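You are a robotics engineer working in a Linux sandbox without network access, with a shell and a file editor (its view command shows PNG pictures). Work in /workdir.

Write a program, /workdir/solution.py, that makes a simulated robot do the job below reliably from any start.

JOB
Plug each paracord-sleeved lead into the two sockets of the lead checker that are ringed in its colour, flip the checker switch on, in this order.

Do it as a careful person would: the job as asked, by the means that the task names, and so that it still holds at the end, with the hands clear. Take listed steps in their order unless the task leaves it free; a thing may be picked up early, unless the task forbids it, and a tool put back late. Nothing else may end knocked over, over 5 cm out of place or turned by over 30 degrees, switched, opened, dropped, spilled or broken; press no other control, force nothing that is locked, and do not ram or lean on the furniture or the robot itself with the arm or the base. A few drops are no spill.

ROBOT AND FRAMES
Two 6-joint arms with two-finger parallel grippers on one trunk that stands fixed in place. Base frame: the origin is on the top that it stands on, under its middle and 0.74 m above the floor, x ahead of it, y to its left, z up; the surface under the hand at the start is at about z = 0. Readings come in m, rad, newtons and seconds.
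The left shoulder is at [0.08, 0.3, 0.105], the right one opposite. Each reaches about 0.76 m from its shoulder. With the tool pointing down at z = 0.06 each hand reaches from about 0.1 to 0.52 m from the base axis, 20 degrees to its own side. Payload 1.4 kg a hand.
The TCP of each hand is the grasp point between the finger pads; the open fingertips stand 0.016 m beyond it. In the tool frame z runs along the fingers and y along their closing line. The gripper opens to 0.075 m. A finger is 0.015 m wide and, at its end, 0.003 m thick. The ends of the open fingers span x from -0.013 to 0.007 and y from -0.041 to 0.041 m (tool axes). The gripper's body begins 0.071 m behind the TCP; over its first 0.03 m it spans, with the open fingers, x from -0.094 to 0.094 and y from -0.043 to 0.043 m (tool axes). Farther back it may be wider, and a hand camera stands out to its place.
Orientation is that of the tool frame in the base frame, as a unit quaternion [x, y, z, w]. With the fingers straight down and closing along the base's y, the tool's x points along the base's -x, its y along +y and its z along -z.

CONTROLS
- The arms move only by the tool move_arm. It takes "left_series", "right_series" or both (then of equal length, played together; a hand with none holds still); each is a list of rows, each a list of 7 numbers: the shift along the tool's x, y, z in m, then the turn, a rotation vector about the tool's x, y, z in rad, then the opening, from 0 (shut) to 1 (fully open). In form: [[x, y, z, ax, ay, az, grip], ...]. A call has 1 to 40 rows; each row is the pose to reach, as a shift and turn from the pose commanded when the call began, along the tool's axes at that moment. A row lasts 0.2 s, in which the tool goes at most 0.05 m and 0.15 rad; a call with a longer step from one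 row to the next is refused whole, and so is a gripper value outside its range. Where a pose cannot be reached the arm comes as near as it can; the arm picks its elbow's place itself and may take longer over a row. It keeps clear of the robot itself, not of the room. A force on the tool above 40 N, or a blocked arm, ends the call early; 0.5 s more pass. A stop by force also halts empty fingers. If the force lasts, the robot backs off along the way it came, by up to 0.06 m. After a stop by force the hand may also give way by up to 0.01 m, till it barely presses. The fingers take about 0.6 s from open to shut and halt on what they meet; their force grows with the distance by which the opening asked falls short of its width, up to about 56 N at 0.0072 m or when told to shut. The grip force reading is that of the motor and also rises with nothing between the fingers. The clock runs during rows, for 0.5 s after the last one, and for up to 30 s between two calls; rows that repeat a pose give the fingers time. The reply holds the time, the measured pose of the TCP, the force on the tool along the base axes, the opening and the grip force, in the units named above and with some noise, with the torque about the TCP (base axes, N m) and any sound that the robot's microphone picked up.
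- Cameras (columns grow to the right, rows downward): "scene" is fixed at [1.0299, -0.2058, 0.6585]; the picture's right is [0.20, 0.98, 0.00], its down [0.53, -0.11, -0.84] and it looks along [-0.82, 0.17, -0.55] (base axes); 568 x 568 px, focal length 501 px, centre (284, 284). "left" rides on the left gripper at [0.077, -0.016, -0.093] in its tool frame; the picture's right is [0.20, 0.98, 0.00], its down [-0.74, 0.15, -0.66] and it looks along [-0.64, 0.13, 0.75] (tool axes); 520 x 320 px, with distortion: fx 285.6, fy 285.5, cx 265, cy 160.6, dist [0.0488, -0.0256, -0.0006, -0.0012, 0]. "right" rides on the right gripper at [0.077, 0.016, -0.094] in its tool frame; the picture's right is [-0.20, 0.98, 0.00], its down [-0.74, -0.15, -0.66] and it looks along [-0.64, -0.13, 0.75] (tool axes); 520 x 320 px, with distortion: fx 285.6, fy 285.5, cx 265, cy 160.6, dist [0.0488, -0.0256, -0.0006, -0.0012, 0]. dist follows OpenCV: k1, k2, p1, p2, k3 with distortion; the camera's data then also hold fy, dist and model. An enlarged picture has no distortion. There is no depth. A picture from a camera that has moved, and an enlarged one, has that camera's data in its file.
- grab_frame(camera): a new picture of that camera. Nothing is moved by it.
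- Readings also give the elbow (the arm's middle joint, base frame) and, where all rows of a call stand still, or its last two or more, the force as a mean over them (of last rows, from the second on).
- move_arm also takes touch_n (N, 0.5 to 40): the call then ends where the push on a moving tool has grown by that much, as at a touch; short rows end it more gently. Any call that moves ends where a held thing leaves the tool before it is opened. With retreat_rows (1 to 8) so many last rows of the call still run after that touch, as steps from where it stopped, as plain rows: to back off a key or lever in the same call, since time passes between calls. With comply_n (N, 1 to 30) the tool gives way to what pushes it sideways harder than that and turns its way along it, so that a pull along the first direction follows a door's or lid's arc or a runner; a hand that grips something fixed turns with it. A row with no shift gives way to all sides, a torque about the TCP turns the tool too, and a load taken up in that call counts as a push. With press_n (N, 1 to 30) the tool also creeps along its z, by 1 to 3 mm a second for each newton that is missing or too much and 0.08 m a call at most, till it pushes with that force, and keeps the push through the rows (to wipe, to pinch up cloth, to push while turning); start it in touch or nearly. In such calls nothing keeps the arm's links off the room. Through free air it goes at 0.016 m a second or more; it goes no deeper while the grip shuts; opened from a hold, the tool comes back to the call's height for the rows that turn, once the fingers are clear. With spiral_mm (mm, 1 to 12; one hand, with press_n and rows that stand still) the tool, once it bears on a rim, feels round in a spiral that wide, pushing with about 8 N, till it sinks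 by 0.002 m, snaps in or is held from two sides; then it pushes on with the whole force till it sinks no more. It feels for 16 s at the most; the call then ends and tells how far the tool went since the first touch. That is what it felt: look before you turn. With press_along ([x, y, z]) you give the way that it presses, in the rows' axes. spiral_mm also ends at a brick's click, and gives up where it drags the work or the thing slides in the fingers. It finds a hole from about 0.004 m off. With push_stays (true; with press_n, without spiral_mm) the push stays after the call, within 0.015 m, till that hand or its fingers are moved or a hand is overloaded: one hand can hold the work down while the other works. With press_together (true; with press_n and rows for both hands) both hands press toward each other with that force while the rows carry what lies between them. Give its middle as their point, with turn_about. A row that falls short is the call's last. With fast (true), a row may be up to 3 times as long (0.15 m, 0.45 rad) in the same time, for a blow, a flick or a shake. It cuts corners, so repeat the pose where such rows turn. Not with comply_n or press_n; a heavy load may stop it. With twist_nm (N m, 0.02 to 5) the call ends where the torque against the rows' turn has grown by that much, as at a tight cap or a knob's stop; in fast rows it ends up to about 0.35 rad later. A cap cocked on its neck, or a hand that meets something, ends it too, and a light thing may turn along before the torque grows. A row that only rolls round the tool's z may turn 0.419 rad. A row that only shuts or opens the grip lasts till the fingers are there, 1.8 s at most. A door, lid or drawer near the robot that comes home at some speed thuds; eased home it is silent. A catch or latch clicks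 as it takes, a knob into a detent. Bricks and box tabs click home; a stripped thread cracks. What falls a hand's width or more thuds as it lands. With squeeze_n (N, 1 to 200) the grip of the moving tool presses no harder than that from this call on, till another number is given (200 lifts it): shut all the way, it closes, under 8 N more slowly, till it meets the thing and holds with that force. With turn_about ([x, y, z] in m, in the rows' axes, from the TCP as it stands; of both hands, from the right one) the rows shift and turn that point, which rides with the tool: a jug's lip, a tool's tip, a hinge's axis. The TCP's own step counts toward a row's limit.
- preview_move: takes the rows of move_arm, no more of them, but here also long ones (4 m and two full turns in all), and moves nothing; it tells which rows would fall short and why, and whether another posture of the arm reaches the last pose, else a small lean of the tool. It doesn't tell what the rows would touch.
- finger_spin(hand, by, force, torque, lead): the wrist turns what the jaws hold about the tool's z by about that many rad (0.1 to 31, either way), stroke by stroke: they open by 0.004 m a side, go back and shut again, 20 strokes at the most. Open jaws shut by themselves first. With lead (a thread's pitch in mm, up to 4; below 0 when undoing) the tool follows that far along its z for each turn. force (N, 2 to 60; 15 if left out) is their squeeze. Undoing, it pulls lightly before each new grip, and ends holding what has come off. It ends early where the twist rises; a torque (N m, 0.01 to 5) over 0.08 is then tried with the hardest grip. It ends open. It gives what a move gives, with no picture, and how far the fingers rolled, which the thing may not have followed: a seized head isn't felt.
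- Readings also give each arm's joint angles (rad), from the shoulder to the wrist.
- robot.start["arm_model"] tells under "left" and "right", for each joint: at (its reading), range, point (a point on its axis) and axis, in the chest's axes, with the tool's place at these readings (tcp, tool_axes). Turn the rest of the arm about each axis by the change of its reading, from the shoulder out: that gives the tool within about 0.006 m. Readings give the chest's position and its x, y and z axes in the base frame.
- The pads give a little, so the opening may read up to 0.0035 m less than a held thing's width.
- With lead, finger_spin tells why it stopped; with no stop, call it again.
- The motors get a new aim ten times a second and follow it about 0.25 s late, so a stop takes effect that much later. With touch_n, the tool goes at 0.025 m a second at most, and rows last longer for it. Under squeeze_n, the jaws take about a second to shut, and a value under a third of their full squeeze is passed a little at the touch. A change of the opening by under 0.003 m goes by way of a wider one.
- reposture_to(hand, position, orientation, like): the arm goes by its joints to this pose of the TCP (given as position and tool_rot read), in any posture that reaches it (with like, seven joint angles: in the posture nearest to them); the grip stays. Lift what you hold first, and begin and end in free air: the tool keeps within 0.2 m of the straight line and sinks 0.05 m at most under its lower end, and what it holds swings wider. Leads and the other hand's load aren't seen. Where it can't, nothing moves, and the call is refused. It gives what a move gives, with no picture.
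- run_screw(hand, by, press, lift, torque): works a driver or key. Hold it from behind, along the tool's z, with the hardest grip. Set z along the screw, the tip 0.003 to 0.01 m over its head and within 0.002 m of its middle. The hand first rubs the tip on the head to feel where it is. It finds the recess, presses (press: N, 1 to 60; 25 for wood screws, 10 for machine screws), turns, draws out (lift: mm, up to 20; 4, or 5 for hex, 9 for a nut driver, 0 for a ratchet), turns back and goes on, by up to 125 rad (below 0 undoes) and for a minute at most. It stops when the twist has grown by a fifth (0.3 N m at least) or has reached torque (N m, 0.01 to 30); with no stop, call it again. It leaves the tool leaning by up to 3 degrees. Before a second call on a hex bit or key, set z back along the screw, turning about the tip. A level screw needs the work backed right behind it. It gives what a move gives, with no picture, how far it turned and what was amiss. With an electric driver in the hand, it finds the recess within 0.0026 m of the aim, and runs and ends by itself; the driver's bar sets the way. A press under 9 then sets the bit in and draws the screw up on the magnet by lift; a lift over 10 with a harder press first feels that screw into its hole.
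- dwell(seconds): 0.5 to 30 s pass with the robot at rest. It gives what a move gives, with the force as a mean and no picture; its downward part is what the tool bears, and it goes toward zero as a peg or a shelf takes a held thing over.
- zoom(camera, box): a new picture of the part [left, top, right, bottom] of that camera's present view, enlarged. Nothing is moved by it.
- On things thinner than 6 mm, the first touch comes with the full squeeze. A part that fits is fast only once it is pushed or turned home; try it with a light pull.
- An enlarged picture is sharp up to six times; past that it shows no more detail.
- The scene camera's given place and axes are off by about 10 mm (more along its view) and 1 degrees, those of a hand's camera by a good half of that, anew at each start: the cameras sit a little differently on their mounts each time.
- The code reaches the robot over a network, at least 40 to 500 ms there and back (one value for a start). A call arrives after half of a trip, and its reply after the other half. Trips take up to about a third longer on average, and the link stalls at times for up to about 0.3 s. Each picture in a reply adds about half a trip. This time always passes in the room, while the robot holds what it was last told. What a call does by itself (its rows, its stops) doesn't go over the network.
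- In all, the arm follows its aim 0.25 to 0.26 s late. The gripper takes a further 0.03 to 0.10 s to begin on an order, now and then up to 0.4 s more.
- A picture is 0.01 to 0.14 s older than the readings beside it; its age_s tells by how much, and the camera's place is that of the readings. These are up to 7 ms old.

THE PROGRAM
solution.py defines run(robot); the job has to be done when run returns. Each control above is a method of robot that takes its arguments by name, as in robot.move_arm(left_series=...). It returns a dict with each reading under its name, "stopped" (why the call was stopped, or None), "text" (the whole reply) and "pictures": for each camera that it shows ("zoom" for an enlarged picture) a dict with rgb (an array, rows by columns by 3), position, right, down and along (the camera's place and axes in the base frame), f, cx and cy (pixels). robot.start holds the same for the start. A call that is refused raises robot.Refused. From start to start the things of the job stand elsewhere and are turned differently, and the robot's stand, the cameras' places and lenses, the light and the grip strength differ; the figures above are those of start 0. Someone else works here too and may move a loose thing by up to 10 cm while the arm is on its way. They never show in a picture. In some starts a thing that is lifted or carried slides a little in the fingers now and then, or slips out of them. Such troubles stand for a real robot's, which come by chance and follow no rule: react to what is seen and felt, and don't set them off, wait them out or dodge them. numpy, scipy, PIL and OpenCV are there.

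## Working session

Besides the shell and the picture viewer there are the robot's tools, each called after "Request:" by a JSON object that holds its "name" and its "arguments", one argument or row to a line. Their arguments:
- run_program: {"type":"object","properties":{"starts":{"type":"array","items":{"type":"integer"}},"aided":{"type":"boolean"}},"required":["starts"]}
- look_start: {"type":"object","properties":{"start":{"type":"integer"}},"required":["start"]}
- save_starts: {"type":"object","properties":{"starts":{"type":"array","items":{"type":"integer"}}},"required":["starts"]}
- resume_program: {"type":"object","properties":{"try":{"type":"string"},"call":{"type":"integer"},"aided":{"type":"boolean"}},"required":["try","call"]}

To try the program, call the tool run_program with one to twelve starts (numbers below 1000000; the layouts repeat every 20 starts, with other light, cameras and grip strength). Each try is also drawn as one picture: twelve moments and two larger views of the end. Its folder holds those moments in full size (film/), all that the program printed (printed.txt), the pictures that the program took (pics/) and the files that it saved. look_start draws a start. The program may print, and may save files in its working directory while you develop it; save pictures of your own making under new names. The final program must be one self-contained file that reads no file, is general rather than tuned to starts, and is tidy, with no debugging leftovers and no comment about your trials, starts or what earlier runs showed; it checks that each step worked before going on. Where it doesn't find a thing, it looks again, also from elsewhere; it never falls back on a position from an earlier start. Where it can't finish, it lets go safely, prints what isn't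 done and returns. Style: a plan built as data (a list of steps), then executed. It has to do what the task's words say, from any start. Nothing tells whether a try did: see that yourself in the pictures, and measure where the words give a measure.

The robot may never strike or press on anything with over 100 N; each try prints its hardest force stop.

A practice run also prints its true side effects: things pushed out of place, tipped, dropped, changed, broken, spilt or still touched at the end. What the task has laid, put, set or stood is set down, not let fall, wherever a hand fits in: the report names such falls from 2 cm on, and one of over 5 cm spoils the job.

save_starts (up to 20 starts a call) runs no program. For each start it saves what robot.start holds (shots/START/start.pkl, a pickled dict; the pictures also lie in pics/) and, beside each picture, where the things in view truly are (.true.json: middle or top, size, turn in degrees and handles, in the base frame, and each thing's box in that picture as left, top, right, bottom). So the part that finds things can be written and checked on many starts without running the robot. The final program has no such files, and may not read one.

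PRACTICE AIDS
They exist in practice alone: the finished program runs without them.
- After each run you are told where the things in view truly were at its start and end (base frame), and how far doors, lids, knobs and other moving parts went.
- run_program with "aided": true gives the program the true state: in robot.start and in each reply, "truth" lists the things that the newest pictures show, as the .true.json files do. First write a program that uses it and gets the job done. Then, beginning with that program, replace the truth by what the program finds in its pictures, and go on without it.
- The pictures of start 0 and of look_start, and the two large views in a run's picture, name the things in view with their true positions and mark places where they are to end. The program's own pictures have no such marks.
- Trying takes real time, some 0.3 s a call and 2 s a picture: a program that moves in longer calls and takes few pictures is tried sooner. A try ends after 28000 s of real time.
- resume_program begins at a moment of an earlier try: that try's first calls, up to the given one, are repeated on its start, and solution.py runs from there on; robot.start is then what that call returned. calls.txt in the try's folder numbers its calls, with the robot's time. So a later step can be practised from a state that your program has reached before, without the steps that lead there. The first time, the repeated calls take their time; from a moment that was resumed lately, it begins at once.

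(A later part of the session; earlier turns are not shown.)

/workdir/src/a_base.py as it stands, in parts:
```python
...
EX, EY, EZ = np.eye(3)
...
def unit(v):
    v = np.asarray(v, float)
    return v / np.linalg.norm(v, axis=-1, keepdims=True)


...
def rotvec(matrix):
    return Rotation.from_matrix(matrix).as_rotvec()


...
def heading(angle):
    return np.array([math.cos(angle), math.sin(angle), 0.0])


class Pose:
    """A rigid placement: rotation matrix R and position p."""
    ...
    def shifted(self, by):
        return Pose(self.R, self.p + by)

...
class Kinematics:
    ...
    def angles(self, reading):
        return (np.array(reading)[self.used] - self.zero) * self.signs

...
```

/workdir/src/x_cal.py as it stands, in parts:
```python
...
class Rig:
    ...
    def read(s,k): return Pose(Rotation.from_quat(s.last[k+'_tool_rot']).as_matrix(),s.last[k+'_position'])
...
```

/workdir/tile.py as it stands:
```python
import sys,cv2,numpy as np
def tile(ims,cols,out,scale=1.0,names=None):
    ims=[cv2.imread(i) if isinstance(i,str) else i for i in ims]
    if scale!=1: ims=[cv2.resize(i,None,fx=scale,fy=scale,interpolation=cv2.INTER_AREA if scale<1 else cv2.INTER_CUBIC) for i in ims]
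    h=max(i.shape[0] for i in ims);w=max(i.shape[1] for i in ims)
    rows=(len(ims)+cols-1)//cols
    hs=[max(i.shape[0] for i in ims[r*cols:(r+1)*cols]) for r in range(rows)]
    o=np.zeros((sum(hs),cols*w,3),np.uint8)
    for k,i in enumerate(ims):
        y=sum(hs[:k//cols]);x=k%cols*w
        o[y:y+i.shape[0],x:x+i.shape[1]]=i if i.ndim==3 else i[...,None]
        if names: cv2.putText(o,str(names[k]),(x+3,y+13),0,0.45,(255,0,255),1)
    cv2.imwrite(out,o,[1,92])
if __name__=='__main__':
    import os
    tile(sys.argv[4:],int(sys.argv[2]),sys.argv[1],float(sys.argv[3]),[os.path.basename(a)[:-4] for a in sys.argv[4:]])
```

View /workdir/v/a.jpg

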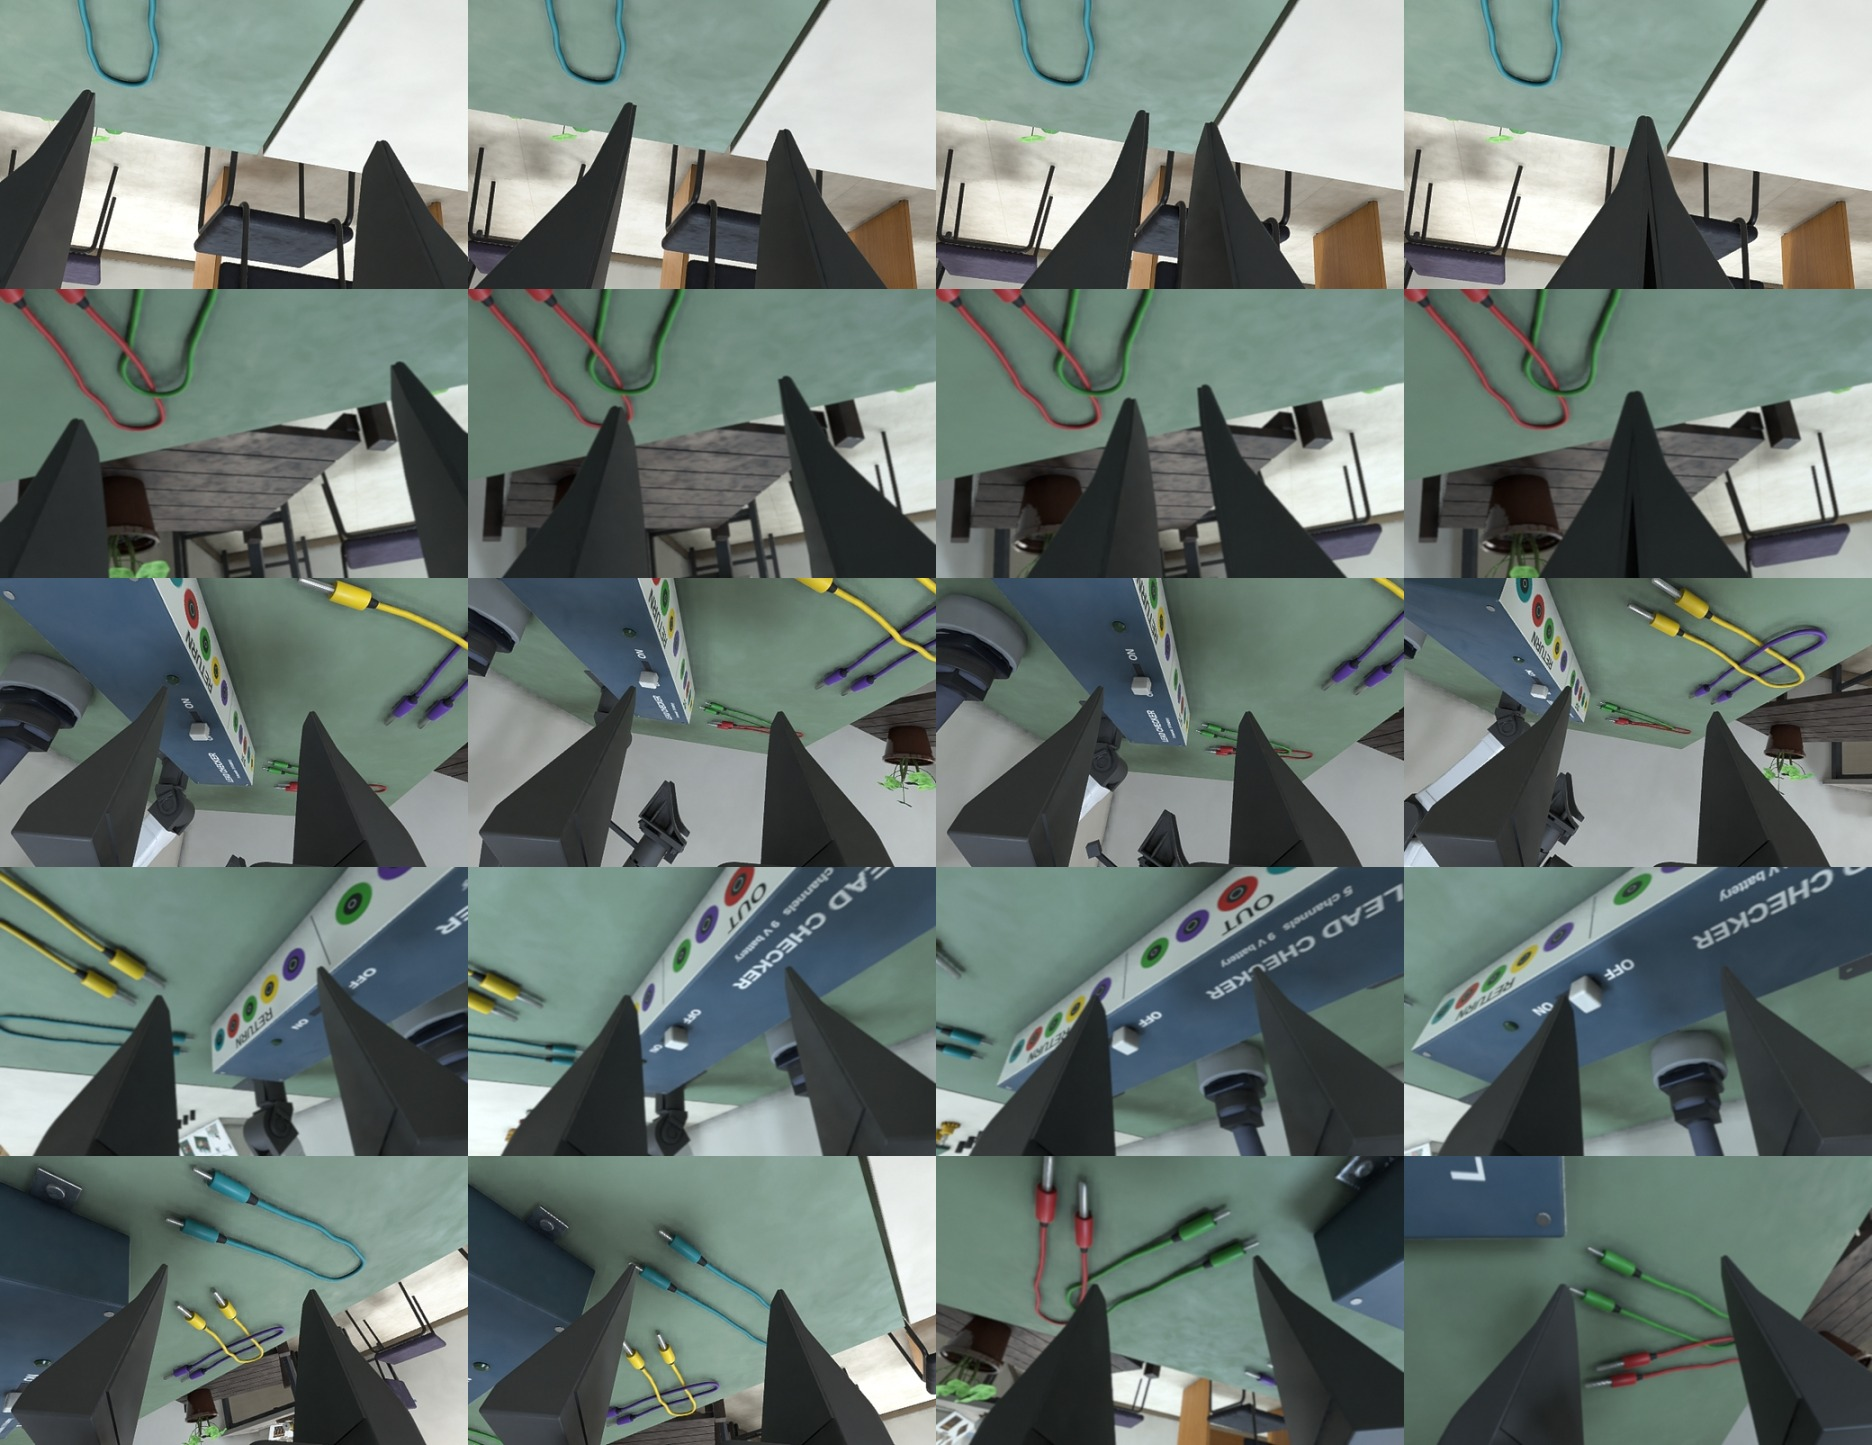

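```bash
cd /workdir; python3 -c "import matplotlib; print(matplotlib.__version__)"; python3 -c "import cv2,scipy,numpy,sys; print(cv2.__version__,scipy.__version__,numpy.__version__,sys.version)"; cat > t3.py <<'E'
import pickle,cv2,numpy as np
from tile import tile
def hist(ims):
    H=np.zeros((128,360))
    for im in ims:
        h=cv2.cvtColor(cv2.GaussianBlur(im.astype(np.float32)/255,(0,0),0.8),cv2.COLOR_RGB2HSV).reshape(-1,3)
        h=h[h[:,2]>0.15]
        H+=np.histogram2d(h[:,1],(h[:,0]+30)%360,[128,360],[[0,1],[0,360]])[0]
    H=np.log1p(H);H=cv2.applyColorMap((H/H.max()*255).astype(np.uint8),cv2.COLORMAP_JET)
    H[::32,::3]=255;H[::3,30::60]=255
    return H
o=[]
for s in (0,2,3,5):
    L=pickle.load(open(f'runs/003_start{s}/log.pkl','rb'))
    for c in('scene','left','right'):
        o.append(hist([cv2.imdecode(e[3]['rgb'],1)[:(600 if c=='scene' else 130)] for e in L if e[0]=='pic' and e[1]==c and e[2] in('sc','box','plug')]))
tile(o,3,'v/a.jpg',1.4)
for s in range(20):
    d=pickle.load(open(f'shots/{s}/start.pkl','rb'));r=[]
    for c in('scene','left','right'):
        im=d['pictures'][c]['rgb']; im=im[380:440,150:400] if c=='scene' else im[:80,50:330]
        m=np.median(im.reshape(-1,3),0); r.append(f"{m[1]:.0f} {m[0]/m[1]:.2f} {m[2]/m[1]:.2f}")
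    print(s,' | '.join(r))
E
python3 t3.py
```

```text
4.12.0 1.16.1 2.3.5 3.13.15 (main, Aug  5 2026, 12:25:43) [GCC 15.3.0]
0 127 0.80 0.91 | 93 0.80 0.84 | 139 0.84 0.88
1 129 0.81 0.92 | 99 0.88 0.85 | 148 0.75 0.96
2 143 0.76 0.94 | 136 0.80 0.93 | 138 0.80 0.91
3 115 0.82 0.90 | 107 0.82 0.89 | 138 0.80 0.88
4 123 0.81 0.93 | 79 0.78 0.90 | 155 0.84 0.91
5 141 0.86 0.92 | 106 0.82 0.91 | 170 0.83 0.92
6 130 0.77 0.96 | 92 0.84 0.86 | 146 0.85 0.89
7 139 0.82 0.91 | 94 0.82 0.88 | 162 0.81 0.92
8 127 0.80 0.90 | 95 0.82 0.78 | 140 0.86 0.87
9 160 0.81 0.93 | 96 0.82 0.86 | 151 0.85 0.89
10 125 0.82 0.94 | 98 0.85 0.91 | 173 0.81 0.93
11 118 0.85 0.91 | 85 0.82 0.88 | 140 0.85 0.89
12 119 0.82 0.91 | 90 0.79 0.92 | 126 0.81 0.90
13 136 0.80 0.95 | 115 0.82 0.92 | 168 0.85 0.92
14 164 0.85 0.92 | 77 0.86 0.91 | 158 0.89 0.91
15 135 0.84 0.92 | 94 0.85 0.88 | 143 0.85 0.91
16 116 0.77 0.93 | 109 0.78 0.83 | 126 0.83 0.88
17 106 0.82 0.91 | 104 0.85 0.87 | 129 0.81 0.88
18 146 0.79 0.95 | 97 0.79 0.91 | 145 0.83 0.89
19 134 0.81 0.96 | 90 0.84 0.86 | 137 0.81 0.88Traceback (most recent call last):
  File "<string>", line 1, in <module>
    import matplotlib; print(matplotlib.__version__)
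    ^^^^^^^^^^^^^^^^^
ModuleNotFoundError: No module named 'matplotlib'
```

View /workdir/v/a.jpg

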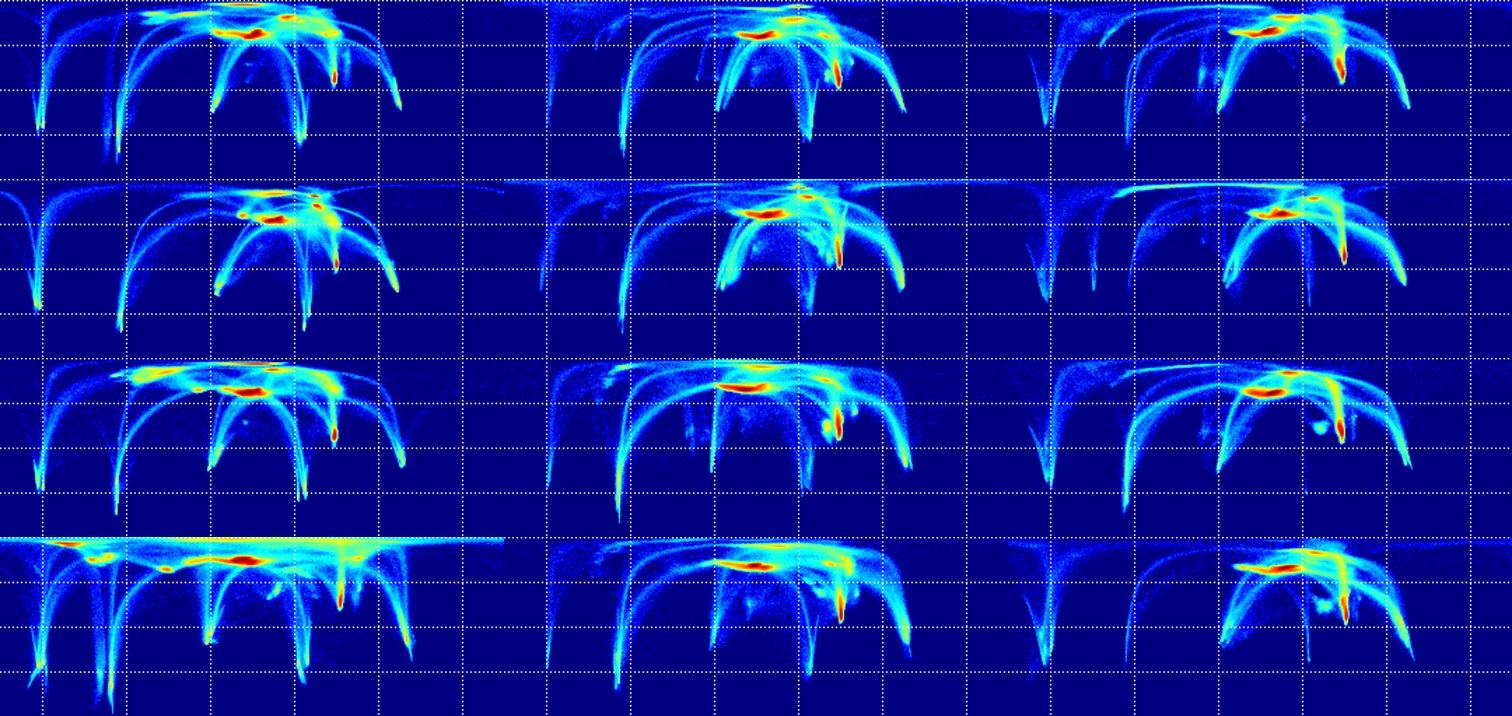

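```bash
cd /workdir; cat > t4.py <<'E'
import json,numpy as np,cv2
np.set_printoptions(precision=4,suppress=True)
def ray(i,u,v):
    c=json.load(open(f'runs/002_start0/pics/00{i}_zoom.json'))
    return np.array(c['position']),np.array(c['along'])+np.array(c['right'])*(u+.5-c['cx'])/c['f']+np.array(c['down'])*(v+.5-c['cy'])/c['f']
def hit(i,u,v,ax,val):
    o,d=ray(i,u,v);return o+d*(val-o[ax])/d[ax]
a=hit(1,39,480,2,0);b=hit(2,541,385,2,0);print(a,b)
def face(i,u,v):
    o,d=ray(i,u,v);n=np.cross(b-a,[0,0,1]);return o+d*((a-o)@n)/(d@n)
for p in[(1,17,330),(2,558,241),(1,94,402),(1,198,388),(1,301,374),(1,402,360),(1,503,346),(2,110,379),(2,207,365),(2,303,352),(2,397,339),(2,491,326)]:print(p,face(*p))
h=face(1,17,330)[2]
for p in[(1,2,152),(2,460,85),(1,26,159),(1,40,306),(2,444,94),(2,527,224),(2,277,233)]:print(p,hit(*p,2,h))
print('switch',hit(2,68,240,2,.079))
print(hit(3,1476-1136,396,2,.0075),hit(4,158,910-568,2,.0075))
from tile import tile
i1=cv2.imread('runs/002_start0/pics/001_zoom.png');i2=cv2.imread('runs/002_start0/pics/002_zoom.png')
tile([i1[290:500,0:250],i2[190:400,318:568]],2,'v/a.jpg',3)
E
python3 t4.py
```

```text
[ 0.2539 -0.2317  0.    ] [0.2483 0.164  0.    ]
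(1, 17, 330) [ 0.2539 -0.2325  0.0663]
(2, 558, 241) [0.2483 0.1632 0.0659]
(1, 94, 402) [ 0.2536 -0.2099  0.0311]
(1, 198, 388) [ 0.2531 -0.1742  0.031 ]
(1, 301, 374) [ 0.2526 -0.1383  0.0309]
(1, 402, 360) [ 0.2521 -0.1026  0.031 ]
(1, 503, 346) [ 0.2516 -0.0665  0.031 ]
(2, 110, 379) [ 0.2507 -0.0028  0.0309]
(2, 207, 365) [0.2502 0.0332 0.0312]
(2, 303, 352) [0.2496 0.0692 0.0311]
(2, 397, 339) [0.2491 0.1049 0.0312]
(2, 491, 326) [0.2486 0.1411 0.0312]
(1, 2, 152) [ 0.1463 -0.2331  0.0663]
(2, 460, 85) [0.1409 0.164  0.0663]
(1, 26, 159) [ 0.1526 -0.2247  0.0663]
(1, 40, 306) [ 0.2422 -0.2242  0.0663]
(2, 444, 94) [0.1459 0.1557 0.0663]
(2, 527, 224) [0.2364 0.1558 0.0663]
(2, 277, 233) [0.2235 0.0652 0.0663]
switch [ 0.2301 -0.0141  0.079 ]
[ 0.4799 -0.1719  0.0075] [0.3647 0.224  0.0075]
```

View /workdir/v/a.jpg

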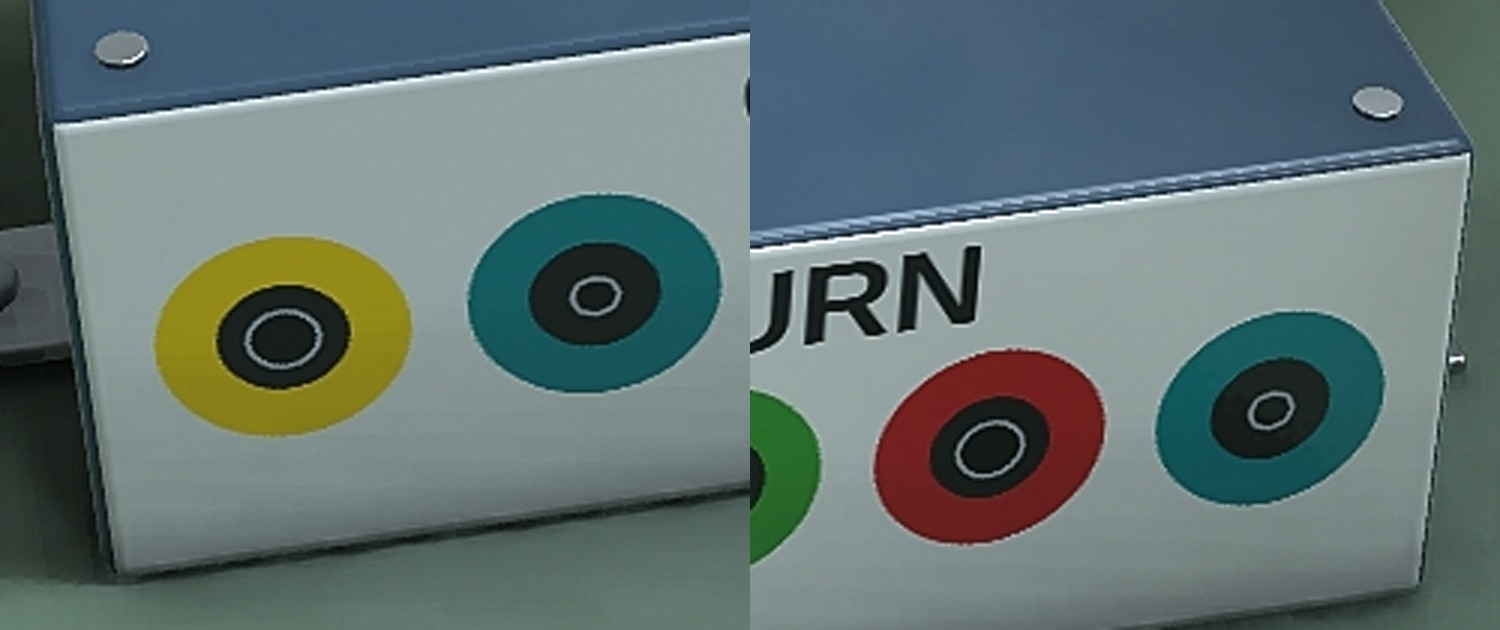

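```bash
cd /workdir; cat > src/b_vision.py <<'E'


# ---------------------------------------------------------------- pictures

# Paint: middle hue and half its span in degrees, least saturation.
PAINTS = {"red": (358, 20, 0.42), "yellow": (52, 18, 0.45), "green": (119, 21, 0.37),
          "teal": (184, 13, 0.48), "purple": (262, 30, 0.30), "blue": (212, 16, 0.24)}
COLOURS = [name for name in PAINTS if name != "blue"]
MAT_TINT = np.array([0.82, 1.0, 0.91])


class Lens:
    """A pinhole camera at a pose (axes: right, down, along)."""

    def __init__(self, pose, f, centre, size):
        self.pose, self.f = pose, f
        self.centre, self.size = np.array(centre, float), np.array(size)

    @staticmethod
    def of(picture):
        axes = np.array([picture["right"], picture["down"], picture["along"]]).T
        pose = Pose(Rotation.from_matrix(axes).as_matrix(), picture["position"])
        centre = (picture["cx"] - 0.5, picture["cy"] - 0.5)
        return Lens(pose, picture["f"], centre, picture["rgb"].shape[1::-1])

    def at(self, pose):
        return Lens(pose, self.f, self.centre, self.size)

    def depth(self, points):
        return (np.asarray(points) - self.pose.p) @ self.pose.R[:, 2]

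    def project(self, points):
        local = (np.asarray(points) - self.pose.p) @ self.pose.R
        return self.centre + self.f * local[..., :2] / np.maximum(local[..., 2:], 1e-3)

    def rays(self, pixels):
        flat = (np.asarray(pixels, float) - self.centre) / self.f
        return np.concatenate([flat, np.ones_like(flat[..., :1])], axis=-1) @ self.pose.R.T

    def on_level(self, pixels, z):
        rays = self.rays(pixels)
        return self.pose.p + rays * (z - self.pose.p[2]) / np.minimum(rays[..., 2:], -1e-3)

    def shows(self, points, border=0):
        pixels = self.project(points)
        return np.all((pixels >= border) & (pixels <= self.size - 1 - border), axis=-1)


class View(Lens):
    """A white-balanced picture together with its camera."""

    def __init__(self, picture, gain):
        lens = Lens.of(picture)
        super().__init__(lens.pose, lens.f, lens.centre, lens.size)
        self.stated = lens.pose
        rgb = np.asarray(picture["rgb"], np.float32) * np.float32(gain / 255)
        self.rgb = cv2.GaussianBlur(rgb, (0, 0), 0.8)
        self.hue, self.saturation, self.value = cv2.split(cv2.cvtColor(self.rgb, cv2.COLOR_RGB2HSV))
        self.tint = self.rgb - 0.75 * self.rgb.mean(axis=2, keepdims=True)
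        self.masks = {}

    def mask(self, paint):
        if paint not in self.masks:
            hue, span, least = PAINTS[paint]
            near = np.abs((self.hue - hue + 180) % 360 - 180) < span
            vivid = (self.saturation > least) & (self.saturation * self.value > 0.06)
            self.masks[paint] = (near & vivid).astype(np.float32)
        return self.masks[paint]


def sample(image, pixels):
    """Bilinear values of an image at an array of pixels; zero outside it."""
    pixels = np.asarray(pixels, np.float32)
    grid = np.clip(pixels.reshape(-1, pixels.shape[-2], 2), -9, 9999)
    values = cv2.remap(image, grid, None, cv2.INTER_LINEAR)
    return values.reshape(pixels.shape[:-1] + image.shape[2:])


def find_edges(view, paint, pixels, normals, reach):
    """Searches along each outward normal for the place where the paint ends.

    Returns the edge pixels and which of them were found.
    """
    steps = np.arange(-int(reach) - 4, int(reach) + 5)
    lines = pixels[:, None] + steps[:, None] * normals[:, None]
    sideways = (normals[:, ::-1] * [1, -1])[:, None]
    drop = ndimage.correlate1d(sample(view.mask(paint), lines), [.25, .5, .25, 0, -.25, -.5, -.25], axis=1)
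    ends = (drop > 0.6) & (drop >= ndimage.maximum_filter1d(drop, 5, axis=1)) & (np.abs(steps) <= reach)
    nearest = np.argmin(np.where(ends, np.abs(steps), 1e3), axis=1)
    one, middle, other = (sample(view.tint, lines + k * sideways) for k in (-1, 0, 1))
    across = np.linalg.norm(np.gradient((one + middle + other) / 3, axis=1), axis=2)
    along = np.linalg.norm(other - one, axis=2) / 2
    index, rows = np.arange(len(steps)), np.arange(len(pixels))
    peak = np.argmax(across * (np.abs(index - nearest[:, None]) <= 3), axis=1).clip(1, len(steps) - 2)
    before, at, after = (across[rows, peak + k] for k in (-1, 0, 1))
    offset = steps[peak] + np.clip(0.5 * (after - before) / np.maximum(2 * at - before - after, 1e-6), -1, 1)
    edges = pixels + offset[:, None] * normals
    inside = np.all((edges > 4) & (edges < view.size - 5), axis=1)
    crisp = (at >= before) & (at >= after) & (at > 0.008) & (along[rows, peak] < 0.55 * at)
    return edges, ends.any(axis=1) & inside & crisp


def soften(errors):
    """Residuals that grow only slowly beyond one, so that outliers count little."""
    return np.sign(errors) * np.sqrt(np.log1p(errors ** 2))


# ---------------------------------------------------------------- the checker
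# World frame: the foot of the middle of the checker's front plate, x out of it, z up.

SOCKET_Y = np.array([side * (0.032 + 0.036 * k) for side in (-1, 1) for k in range(5)[::side]])
SOCKET_Z = 0.032
SOCKETS = np.array([[0, y, SOCKET_Z] for y in SOCKET_Y])
RING_RADII = (0.0145, 0.0075)
PLATE_TOP = 0.066
CASE = np.array([0.105, 0.199, 0.068])      # depth, half length, height
SCREWS = np.array([[x, y, 0.068] for x in (-0.010, -0.100) for y in (-0.190, 0.190)])
SCREW_RADIUS = 0.003


def find_rings(view):
    """Colour and middle pixel of every coloured ring with a hole."""
    rings = []
    for colour in COLOURS:
        outlines, tree = cv2.findContours(view.mask(colour).astype(np.uint8), cv2.RETR_CCOMP, cv2.CHAIN_APPROX_NONE)
        for i, hole in enumerate(outlines):
            if tree[0, i, 3] < 0 or len(outlines[tree[0, i, 3]]) < 20:
                continue
            outer = outlines[tree[0, i, 3]]
            middle, axes, _ = cv2.fitEllipse(outer)
            area = cv2.contourArea(outer)
            centred = np.linalg.norm(hole[:, 0].mean(axis=0) - middle) < 0.12 * max(axes)
            oval = abs(area - math.pi / 4 * axes[0] * axes[1]) < 0.08 * area
            if centred and oval and 0.06 * area < cv2.contourArea(hole) < 0.55 * area:
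                rings.append((colour, np.array(middle)))
    return rings


def checker_outlines(colours):
    """Painted outlines of the checker: paint, points, tangents, ways out of the paint."""
    turns = np.linspace(0, 2 * math.pi, 24, endpoint=False)[:, None]
    radial, tangent = np.cos(turns) * EY + np.sin(turns) * EZ, np.cos(turns) * EZ - np.sin(turns) * EY
    outlines = [(colour, socket + radius * radial, tangent, way * radial)
                for socket, colour in zip(SOCKETS, colours) for radius, way in zip(RING_RADII, (1, -1))]
    radial, tangent = np.roll(radial[::2], -1, axis=1), np.roll(tangent[::2], -1, axis=1)
    outlines += [("blue", screw + SCREW_RADIUS * radial, tangent, -radial) for screw in SCREWS]
    rim = np.linspace(-0.185, 0.185, 75)[:, None] * EY + PLATE_TOP * EZ
    return outlines + [("blue", rim, np.tile(EY, (len(rim), 1)), np.tile(EX - EZ, (len(rim), 1)))]


def image_normals(lens, points, tangents, outward):
    pixels = lens.project(points)
    normals = unit((lens.project(points + 1e-4 * tangents) - pixels)[:, ::-1] * [1, -1] + 1e-12)
    way = np.sum(normals * (lens.project(points + 1e-4 * outward) - pixels), axis=1, keepdims=True)
    return pixels, np.where(way < 0, -normals, normals)


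class Marks:
    """Known world points, each with the image edge on which it was seen."""

    def __init__(self, points, pixels, normals):
        self.points, self.pixels, self.normals = points, pixels, normals

    def errors(self, lens):
        return np.sum((lens.project(self.points) - self.pixels) * self.normals, axis=1)


def checker_marks(view, colours, reach):
    parts = []
    for paint, points, tangents, outward in checker_outlines(colours):
        pixels, normals = image_normals(view, points, tangents, outward)
        edges, found = find_edges(view, paint, pixels, normals, reach)
        parts.append((points[found], edges[found], normals[found]))
    return Marks(*(np.concatenate(part) for part in zip(*parts)))


def register(view, colours, doubt):
    """Corrects the view's pose by the checker in it; doubt is (m, rad) of that pose.

    Returns the marks that agree with the new pose, or None if too few do.
    """
    guess, spread = view.pose, np.repeat(doubt, 3)

    def adjust(errors, start):
        def cost(x):
            return np.concatenate([soften(errors(view.at(guess.nudged(x * spread)))), x])
        x = least_squares(cost, start, method="lm", max_nfev=120).x
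        view.pose = guess.nudged(x * spread)
        return x

    x = np.zeros(6)
    slack = 3 * view.f * (doubt[1] + doubt[0] / np.linalg.norm(SOCKETS - guess.p, axis=1))
    pairs, expected = [], view.project(SOCKETS)
    for colour, pixel in find_rings(view):
        gaps = np.linalg.norm(expected - pixel, axis=1) / slack + 9 * (np.array(colours) != colour)
        if gaps.min() < 1:
            pairs.append((SOCKETS[gaps.argmin()], pixel))
    if pairs:
        points, pixels = map(np.array, zip(*pairs))
        for scale in (10, 1):
            x = adjust(lambda lens: (lens.project(points) - pixels).ravel() / scale, x)
    for reach, scale in ((8 if pairs else 20, 3), (4, 1), (2, 0.5)):
        marks = checker_marks(view, colours, reach)
        if len(marks.points) < 30:
            view.pose = guess
            return None
        x = adjust(lambda lens: marks.errors(lens) / scale, x)
    good = np.abs(marks.errors(view)) < 1.2
    if good.mean() < 0.6 or np.abs(x).max() > 5:
        view.pose = guess
        return None
    return Marks(marks.points[good], marks.pixels[good], marks.normals[good])


# ---------------------------------------------------------------- plugs

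BARREL_HALF = 0.015
BOOT_LENGTH = 0.010
FILLET = 0.001
LARGE, SMALL = (0.0075, 0.030), (0.006, 0.014)      # barrel radius, pin length


class Plug:
    """A jack plug: the middle of its barrel and the way that its pin points."""

    def __init__(self, colour, kind, centre, axis):
        self.colour, self.kind = colour, kind
        self.radius, self.pin = kind
        self.centre, self.axis = np.array(centre, float), unit(axis)
        self.score = 0.0

    @property
    def yaw(self):
        return math.atan2(self.axis[1], self.axis[0])

    @property
    def tip(self):
        return self.centre + (BARREL_HALF + self.pin) * self.axis

    @property
    def tail(self):
        return self.centre - (BARREL_HALF + BOOT_LENGTH) * self.axis

    def moved(self, pose):
        return Plug(self.colour, self.kind, pose(self.centre), pose.R @ self.axis)

    def nudged(self, five):
        """Shifted by three lengths, then swung sideways and upward by two angles."""
        side = unit(np.array([-self.axis[1], self.axis[0], 1e-9]))
        up = unit(EZ - self.axis[2] * self.axis + 1e-9)
        return Plug(self.colour, self.kind, self.centre + five[:3], self.axis + five[3] * side + five[4] * up)

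    def outline(self, eye):
        """Points on the barrel's silhouette, with the surface normals there."""
        sight = eye - self.centre
        ahead = sight @ self.axis
        near = sight - ahead * self.axis
        distance = np.linalg.norm(near)
        near /= distance
        side = np.cross(self.axis, near)
        core, half = self.radius - FILLET, BARREL_HALF - FILLET
        graze = math.acos(min(self.radius / distance, 0.9))
        lengthwise = np.linspace(-0.92, 0.92, 20)[:, None] * half * self.axis
        points, normals = [], []
        for way in (-1, 1):
            normal = math.cos(graze) * near + way * math.sin(graze) * side
            points.append(self.centre + lengthwise + core * normal)
            normals.append(np.tile(normal, (len(lengthwise), 1)))
            turns = np.linspace(-1.25, 1.25, 12)[:, None] + math.pi * (way * ahead > half)
            radial = np.cos(turns) * near + np.sin(turns) * side
            rim = self.centre + way * half * self.axis + core * radial
            normal = unit(np.cross(np.cos(turns) * side - np.sin(turns) * near, rim - eye))
            points.append(rim)
            normals.append(normal * np.sign(normal @ self.axis * way)[:, None])
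        normals = np.concatenate(normals)
        return np.concatenate(points) + FILLET * normals, normals


def barrel_edges(view, plug, reach):
    """Finds the barrel's edges; returns a function from a plug to its pixel errors."""
    points, outward = plug.outline(view.pose.p)
    pixels, normals = image_normals(view, points, np.cross(outward, unit(points - view.pose.p)), outward)
    reach = np.clip(reach * view.f / max(view.depth(plug.centre), 0.03), 2, 60)
    edges, found = find_edges(view, plug.colour, pixels, normals, reach)

    def errors(trial):
        seen = view.project(trial.outline(view.pose.p)[0][found])
        return np.sum((seen - edges[found]) * normals[found], axis=1)
    return errors


def fit_plug(views, guess, doubt, reaches=(0.004, 0.002, 0.001)):
    """Fits a plug to its outlines in the views; doubt holds the five spreads of the guess.

    Its score is the share of the outline that agrees, in the worst view.
    """
    x, plug = np.zeros(5), guess
    for reach in reaches:
        finders = [barrel_edges(view, plug, reach) for view in views]
        scales = [max(0.5, 0.15 * reach * view.f / max(view.depth(plug.centre), 0.03)) for view in views]

        def cost(x):
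            trial = guess.nudged(x * doubt)
            return np.concatenate([soften(errors(trial) / scale) for errors, scale in zip(finders, scales)] + [x])
        x = least_squares(cost, x, method="lm", max_nfev=60).x
        plug = guess.nudged(x * doubt)
    count = len(plug.outline(views[0].pose.p)[0])
    plug.score = min(np.sum(np.abs(errors(plug)) < 2 * scale) for errors, scale in zip(finders, scales)) / count
    return plug


def solid_mask(view, colour, width):
    """The colour's mask with the highlights in it filled."""
    size = int(0.12 * width) * 2 + 1
    disc = cv2.getStructuringElement(cv2.MORPH_ELLIPSE, (size, size))
    return cv2.morphologyEx(view.mask(colour), cv2.MORPH_CLOSE, disc)


def likeness(view, mask, radius, centres, axes):
    """How well plugs at these places explain the picture: barrel, bare rim, dark boot, cord."""
    sight = unit(centres - view.pose.p)
    side = np.cross(axes, sight)
    sine = np.linalg.norm(side, axis=-1, keepdims=True)
    side, cap = side / sine, radius * np.sqrt(1.0001 - sine ** 2) / sine

    def mean(image, lengths, widths, beyond=0):
        spots = [centres + (length + beyond * cap) * axes + width * radius * side
                 for length in lengths for width in widths]
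        return sample(image, view.project(np.stack(spots, axis=1))).mean(axis=1)

    lengths = np.linspace(-0.9, 0.9, 7) * BARREL_HALF
    end = BARREL_HALF + 0.003
    rim = (2 * mean(mask, lengths, (-1.4, 1.4)) + mean(mask, [end], (-.7, 0, .7), 1)
           + mean(mask, [-end], (-.75, .75), -1)) / 4
    shape = mean(mask, lengths, (-0.7, 0, 0.7)) - rim
    cord = end + BOOT_LENGTH + np.array([0, 0.003, 0.006, 0.009])
    boot = BARREL_HALF + np.array([0.005, 0.007, 0.0085])
    light = mean(view.value, lengths, (-0.5, 0, 0.5)) + 1e-3
    dark = (mean(view.value, boot, [0]) - mean(view.value, -boot, [0])) / light
    return shape, mean(mask, -cord, (-.15, .15)) - mean(mask, cord, (-.15, .15)) + np.clip(1.5 * dark, -1, 1)


def find_plugs(view, colour, kind, level=None):
    """The plugs of a colour that lie about level with the middle of the barrel at this height."""
    radius = kind[0]
    level = radius if level is None else level
    rows, columns = np.nonzero(view.mask(colour))
    if len(rows) < 20:
        return []
    scale = view.f / view.depth(view.on_level(np.stack([columns, rows], axis=1), level))
    mask = solid_mask(view, colour, np.clip(2 * radius * np.median(scale), 0, 150))
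    depth = cv2.distanceTransform(mask.astype(np.uint8), cv2.DIST_L2, 5)
    rows, columns = np.nonzero(depth > 1.9)
    spots = view.on_level(np.stack([columns, rows], axis=1), level)
    thick = depth[rows, columns] * view.depth(spots) / view.f / radius
    keep = (thick > 0.7) & (thick < 2.5)
    spots, thick = spots[keep], thick[keep]
    shifts = np.array([[x, y, 0] for x in np.arange(-4, 5) * 0.003 for y in np.arange(-4, 5) * 0.003])
    ways = np.array([heading(angle) for angle in np.linspace(0, 2 * math.pi, 36, endpoint=False)])
    shifts, ways = np.repeat(shifts, len(ways), axis=0), np.tile(ways, (len(shifts), 1))
    plugs = []
    for _ in range(12):
        if not len(spots):
            break
        near = np.linalg.norm(spots - spots[thick.argmax()], axis=1) < 0.014
        centres = spots[near].mean(axis=0) + shifts
        shape, way = likeness(view, mask, radius, centres, ways)
        best = np.argmax(shape + 0.12 * way)
        if shape[best] > 0.5:
            guess = Plug(colour, kind, centres[best], ways[best])
            plug = fit_plug([view], guess, np.array([0.004, 0.004, 0.0002, 0.2, 0.02]), (0.003, 0.0015))
            shape, way = likeness(view, mask, radius, plug.centre[None], plug.axis[None])
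            plug.axis = plug.axis * (1 if way[0] > 0 else -1)
            plug.score = (plug.score + shape[0] + min(abs(way[0]), 1)) / 3
            near |= segment_gaps(spots, plug.centre - 0.014 * plug.axis, plug.centre + 0.014 * plug.axis) < radius
            plugs.append(plug)
        spots, thick = spots[~near], thick[~near]
    return distinct([plug for plug in plugs if plug.score > 0.5])


def distinct(plugs):
    kept = []
    for plug in sorted(plugs, key=lambda plug: -plug.score):
        if all(segment_gaps(plug.centre, other.tail, other.tip) > 1.3 * plug.radius for other in kept):
            kept.append(plug)
    return kept


def segment_gaps(points, start, end):
    way = end - start
    share = np.clip((points - start) @ way / (way @ way + 1e-12), 0, 1)
    return np.linalg.norm(points - start - np.multiply.outer(share, way), axis=-1)
E
cat > dev.py <<'E'
import pickle,sys,time,json,glob
for f in sorted(glob.glob('/workdir/src/[a-w]_*.py')): exec(compile(open(f).read(),f,'exec'))
from tile import tile
np.set_printoptions(precision=4,suppress=True,linewidth=170)
def mkview(p,gain=np.ones(3)):
    p=dict(p)
    if p['rgb'].ndim<3:p['rgb']=cv2.imdecode(p['rgb'],1)
    v=View(p,gain);v.raw=np.ascontiguousarray(p['rgb'][...,::-1]);return v
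def dots(im,px,col,r=0):
    for u in np.atleast_2d(px):
        if np.abs(u).max()<1e4: cv2.circle(im,(int(round(u[0])),int(round(u[1]))),r,col,-1)
ORDER='yellow teal red purple green purple yellow green red teal'.split()
KIND=dict(yellow=LARGE,red=LARGE,purple=LARGE,teal=SMALL,green=SMALL)
E
cat > t5.py <<'E'
from dev import *
out={};ims=[]
for s in (0,2,3,5):
    L=pickle.load(open(f'runs/003_start{s}/log.pkl','rb'))
    T=json.load(open(f'shots/{s}/pics/000_scene.true.json'))['things']
    sw=np.array([t for t in T if 'switch' in t['name']][0]['centre'])
    org=sw*[1,1,0]+[0.025,-0.021,0]
    out[s]=[];msg=[]
    for e in L:
        if e[0]!='pic' or e[2] not in('sc','box','plug'):continue
        v=mkview(e[3]);v.pose=g=v.pose.shifted(-org);t=time.time()
        if len(find_rings(v))<4: msg.append('-');continue
        m=register(v,ORDER,(0.015,0.05))
        if m is None: msg.append('X');continue
        msg.append(f"{e[1][0]}{len(m.points)}:{m.errors(v).std():.2f}")
        out[s].append((e[1],v.at(v.pose),v.stated,m,e[5]))
        if len(out[s])%9==1: dots(v.raw,m.pixels,(0,0,255));ims.append(v.raw)
    print(s,*msg,time.time()-t)
    for c,l,st,m,_ in out[s][::4]: print('  ',c,(l.pose.p+org-st.p)*1000,np.degrees(rotvec(l.pose.R@st.R.T)))
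pickle.dump(out,open('reg.pkl','wb'))
E
python3 t5.py
```

```text
0 s291:0.27 s309:0.25 - s389:0.19 s293:0.22 - - s368:0.19 s243:0.18 - - - - - l329:0.49 - - - - - l235:0.46 - - - - - - - - - - - r319:0.24 - r307:0.23 - - r251:0.24 - - r296:0.22 - - - - r302:0.24 - - - r221:0.26 - - - - - - 0.01515960693359375
   scene [ 17.9271  -1.4843 -16.281 ] [-0.3615  1.5259 -0.3929]
   scene [ 9.0613 -0.8317 -5.0041] [-0.3738  0.7086 -0.3635]
   right [-3.833   1.9445 -4.359 ] [-1.3358 -0.2573 -1.9516]
   right [-3.4982  3.6977 -3.2632] [-1.4633 -0.3509 -1.6299]
2 s317:0.21 s288:0.24 - s288:0.25 s421:0.20 - - s207:0.09 s323:0.21 - - - - - - - - - l252:0.29 - - - l248:0.35 - - l229:0.30 - - - - - - - - - - - - - - - - - - - - - - - - - - - - - - - - 0.02011585235595703
   scene [ 25.782  -10.8169 -65.8854] [ 1.0219  0.9776 -0.5803]
   scene [  2.3262  -1.2131 -27.5335] [ 0.8542 -0.5412 -0.2845]
   left [ 7.2126  3.182  -0.1821] [-1.1704  1.2364 -1.6181]
3 s316:0.32 s291:0.31 - s406:0.36 s303:0.39 - - - - - - - - - l357:0.28 l333:0.33 - - - - l285:0.32 - - - - - - - - - - - r266:0.50 - r290:0.53 - - r214:0.45 - - r273:0.56 - - - - r258:0.51 - - - - - - - - - - 0.011507272720336914
   scene [ 30.1999  11.7423 -14.6724] [-0.3571  0.4369 -0.6089]
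   left [ 4.0596 13.3795 -4.9115] [3.168  2.1168 1.5154]
   right [ -1.3692  -7.0186 -12.6146] [-1.3078  1.6368 -3.2001]
5 s298:0.23 s285:0.22 - s330:0.19 s329:0.19 - - s511:0.18 s232:0.16 - - - - - - - l280:0.29 - l314:0.28 - - - l271:0.30 - l256:0.24 - - - - - - - r237:0.32 r229:0.37 - - r215:0.34 r257:0.35 r281:0.34 - - - - - - - - - - - - - - - - - 0.021720409393310547
   scene [  2.6235  -8.6622 -24.1801] [ 0.6381  1.4459 -1.2865]
   scene [  4.1364  -1.3148 -15.7168] [ 0.3824  1.0003 -0.8125]
   left [10.4032  3.4582 -9.8486] [3.4995 3.1764 0.8303]
   right [ 6.436   4.4682 -2.4968] [-3.029  -0.0951  1.4889]
```

```bash
cd /workdir; cat >> dev.py <<'E'
def true_plugs(T):
    o=[]
    for t in T:
        if t['name'].endswith(' plug'):
            c=t['name'].split()[0];k=KIND[c];a=heading(np.radians(t['yaw']+90))
            o.append(Plug(c,k,np.array(t['centre'])-a*(k[1]-0.010)/2,a))
    return o
E
cat > t6.py <<'E'
from dev import *
R=pickle.load(open('reg.pkl','rb'))
def deform(P,g):
    # g: pitch,gap,ringz,r_out,r_in,platetop,platex,screw xf,xb,y,z,r, innerx
    Q=P.copy()
    ring=(np.abs(P[:,0])<1e-9)&(P[:,2]<0.055)
    i=np.abs(P[:,1:2]-SOCKET_Y).argmin(1);d=P-SOCKETS[i];r=np.linalg.norm(d,axis=1)
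    k=np.round((np.abs(SOCKET_Y[i])-.032)/.036)
    Q[ring,1]+=(np.sign(SOCKET_Y[i])*(g[1]+k*g[0]))[ring];Q[ring,2]+=g[2]
    Q[ring]+=(d/r[:,None]*np.where(r>.01,g[3],g[4])[:,None])[ring]
    Q[ring&(r<.01),0]+=g[12]
    top=(np.abs(P[:,0])<1e-9)&~ring;Q[top,2]+=g[5];Q[top,0]+=g[6]
    sc=P[:,0]<-1e-6
    j=np.linalg.norm(P[:,None]-SCREWS,axis=2).argmin(1)
    Q[sc,0]+=np.where(P[sc,0]>-.05,g[7],g[8]);Q[sc,1]+=np.sign(P[sc,1])*g[9];Q[sc,2]+=g[10]
    Q[sc]+=unit(P-SCREWS[j])[sc]*g[11]
    return Q
S=list(R);PL={};ims=[];ORG={}
for s in S:
    L=pickle.load(open(f'runs/003_start{s}/log.pkl','rb'))
    T=json.load(open(f'shots/{s}/pics/000_scene.true.json'))['things']
    sw=np.array([t for t in T if 'switch' in t['name']][0]['centre']);org=sw*[1,1,0]+[0.025,-0.021,0]
    tp=true_plugs(T);PL[s]=[];t=time.time();extra=0
    for e in [e for e in L if e[0]=='pic' and e[2]=='sc'][2:]:
        v=mkview(e[3]);v.pose=v.pose.shifted(-org)
        for c in COLOURS:
            for p in find_plugs(v,c,KIND[c]):
                dots(v.raw,v.project(p.outline(v.pose.p)[0]),(255,255,255));dots(v.raw,v.project(p.tip),(0,0,255),2)
                cv2.putText(v.raw,f'{p.score:.2f}',tuple(map(int,v.project(p.centre)+15)),0,.5,(0,0,0))
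                m=min((q for q in tp if q.colour==c),key=lambda q:np.linalg.norm(q.centre-org-p.centre))
                if np.linalg.norm(m.centre-org-p.centre)<.03 and p.score>.8 and v.shows(p.centre,40):
                    c3=m.centre-org;c3[2]=m.radius
                    PL[s].append((v.at(v.pose),c3,v.project(p.centre),m))
        if s in(2,5):ims.append(v.raw)
    print(s,len(PL[s]),time.time()-t)
tile(ims,4,'v/a.jpg',.8)
H=[(l,m) for s in S for c,l,st,m,_ in R[s] if c!='scene']
def res(x,show=False):
    g=x[:13]*1e-3;o=np.array([x[13],x[14],0])*1e-3;r=[x[:15]/10]
    for i,s in enumerate(S):
        P=R[s][0][1].pose.nudged(x[15+6*i:21+6*i]*1e-2)
        for c,l,st,m,_ in R[s]:
            if c=='scene': r.append(soften(Marks(deform(m.points,g),m.pixels,m.normals).errors(l.at(P))/.5))
        e=np.array([(l.at(P).project(c3+o)-px)*l.depth(c3)/l.f*1000 for l,c3,px,_ in PL[s]])
        r.append(soften(e.ravel()/.5))
        if show: print(s,np.median(np.abs(e),0),np.abs(e).max(0))
    for i,(l,m) in enumerate(H):
        r.append(soften(Marks(deform(m.points,g),m.pixels,m.normals).errors(l.at(l.pose.nudged(x[39+6*i:45+6*i]*1e-2)))/.5))
    return np.concatenate(r)
x=least_squares(res,np.zeros(39+6*len(H)),max_nfev=25).x
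print(dict(zip('pitch,gap,ringz,r_out,r_in,platetop,platex,xf,xb,y,z,r,innerx,ox,oy'.split(','),np.round(x[:15],2).tolist())));print(res(x,True).std())
E
time python3 t6.py
```

```text
0 24 6.069696426391602
2 3 5.3220062255859375
3 19 4.569528818130493
5 21 6.981273412704468
{'pitch': -0.01, 'gap': 0.01, 'ringz': 2.01, 'r_out': 0.04, 'r_in': 0.01, 'platetop': 2.0, 'platex': -1.22, 'xf': -0.22, 'xb': 0.26, 'y': -0.03, 'z': 2.72, 'r': -0.02, 'innerx': -0.01, 'ox': 0.29, 'oy': 0.93}
0 [0.1462 0.3224] [0.4178 0.7022]
2 [21.7642 24.4142] [21.7716 24.4546]
3 [0.1481 0.1687] [0.6118 1.3302]
5 [0.3307 0.292 ] [1.9782 1.7543]
0.33857062396970244
real	1m45.299s
user	1m52.124s
sys	0m0.739s
```

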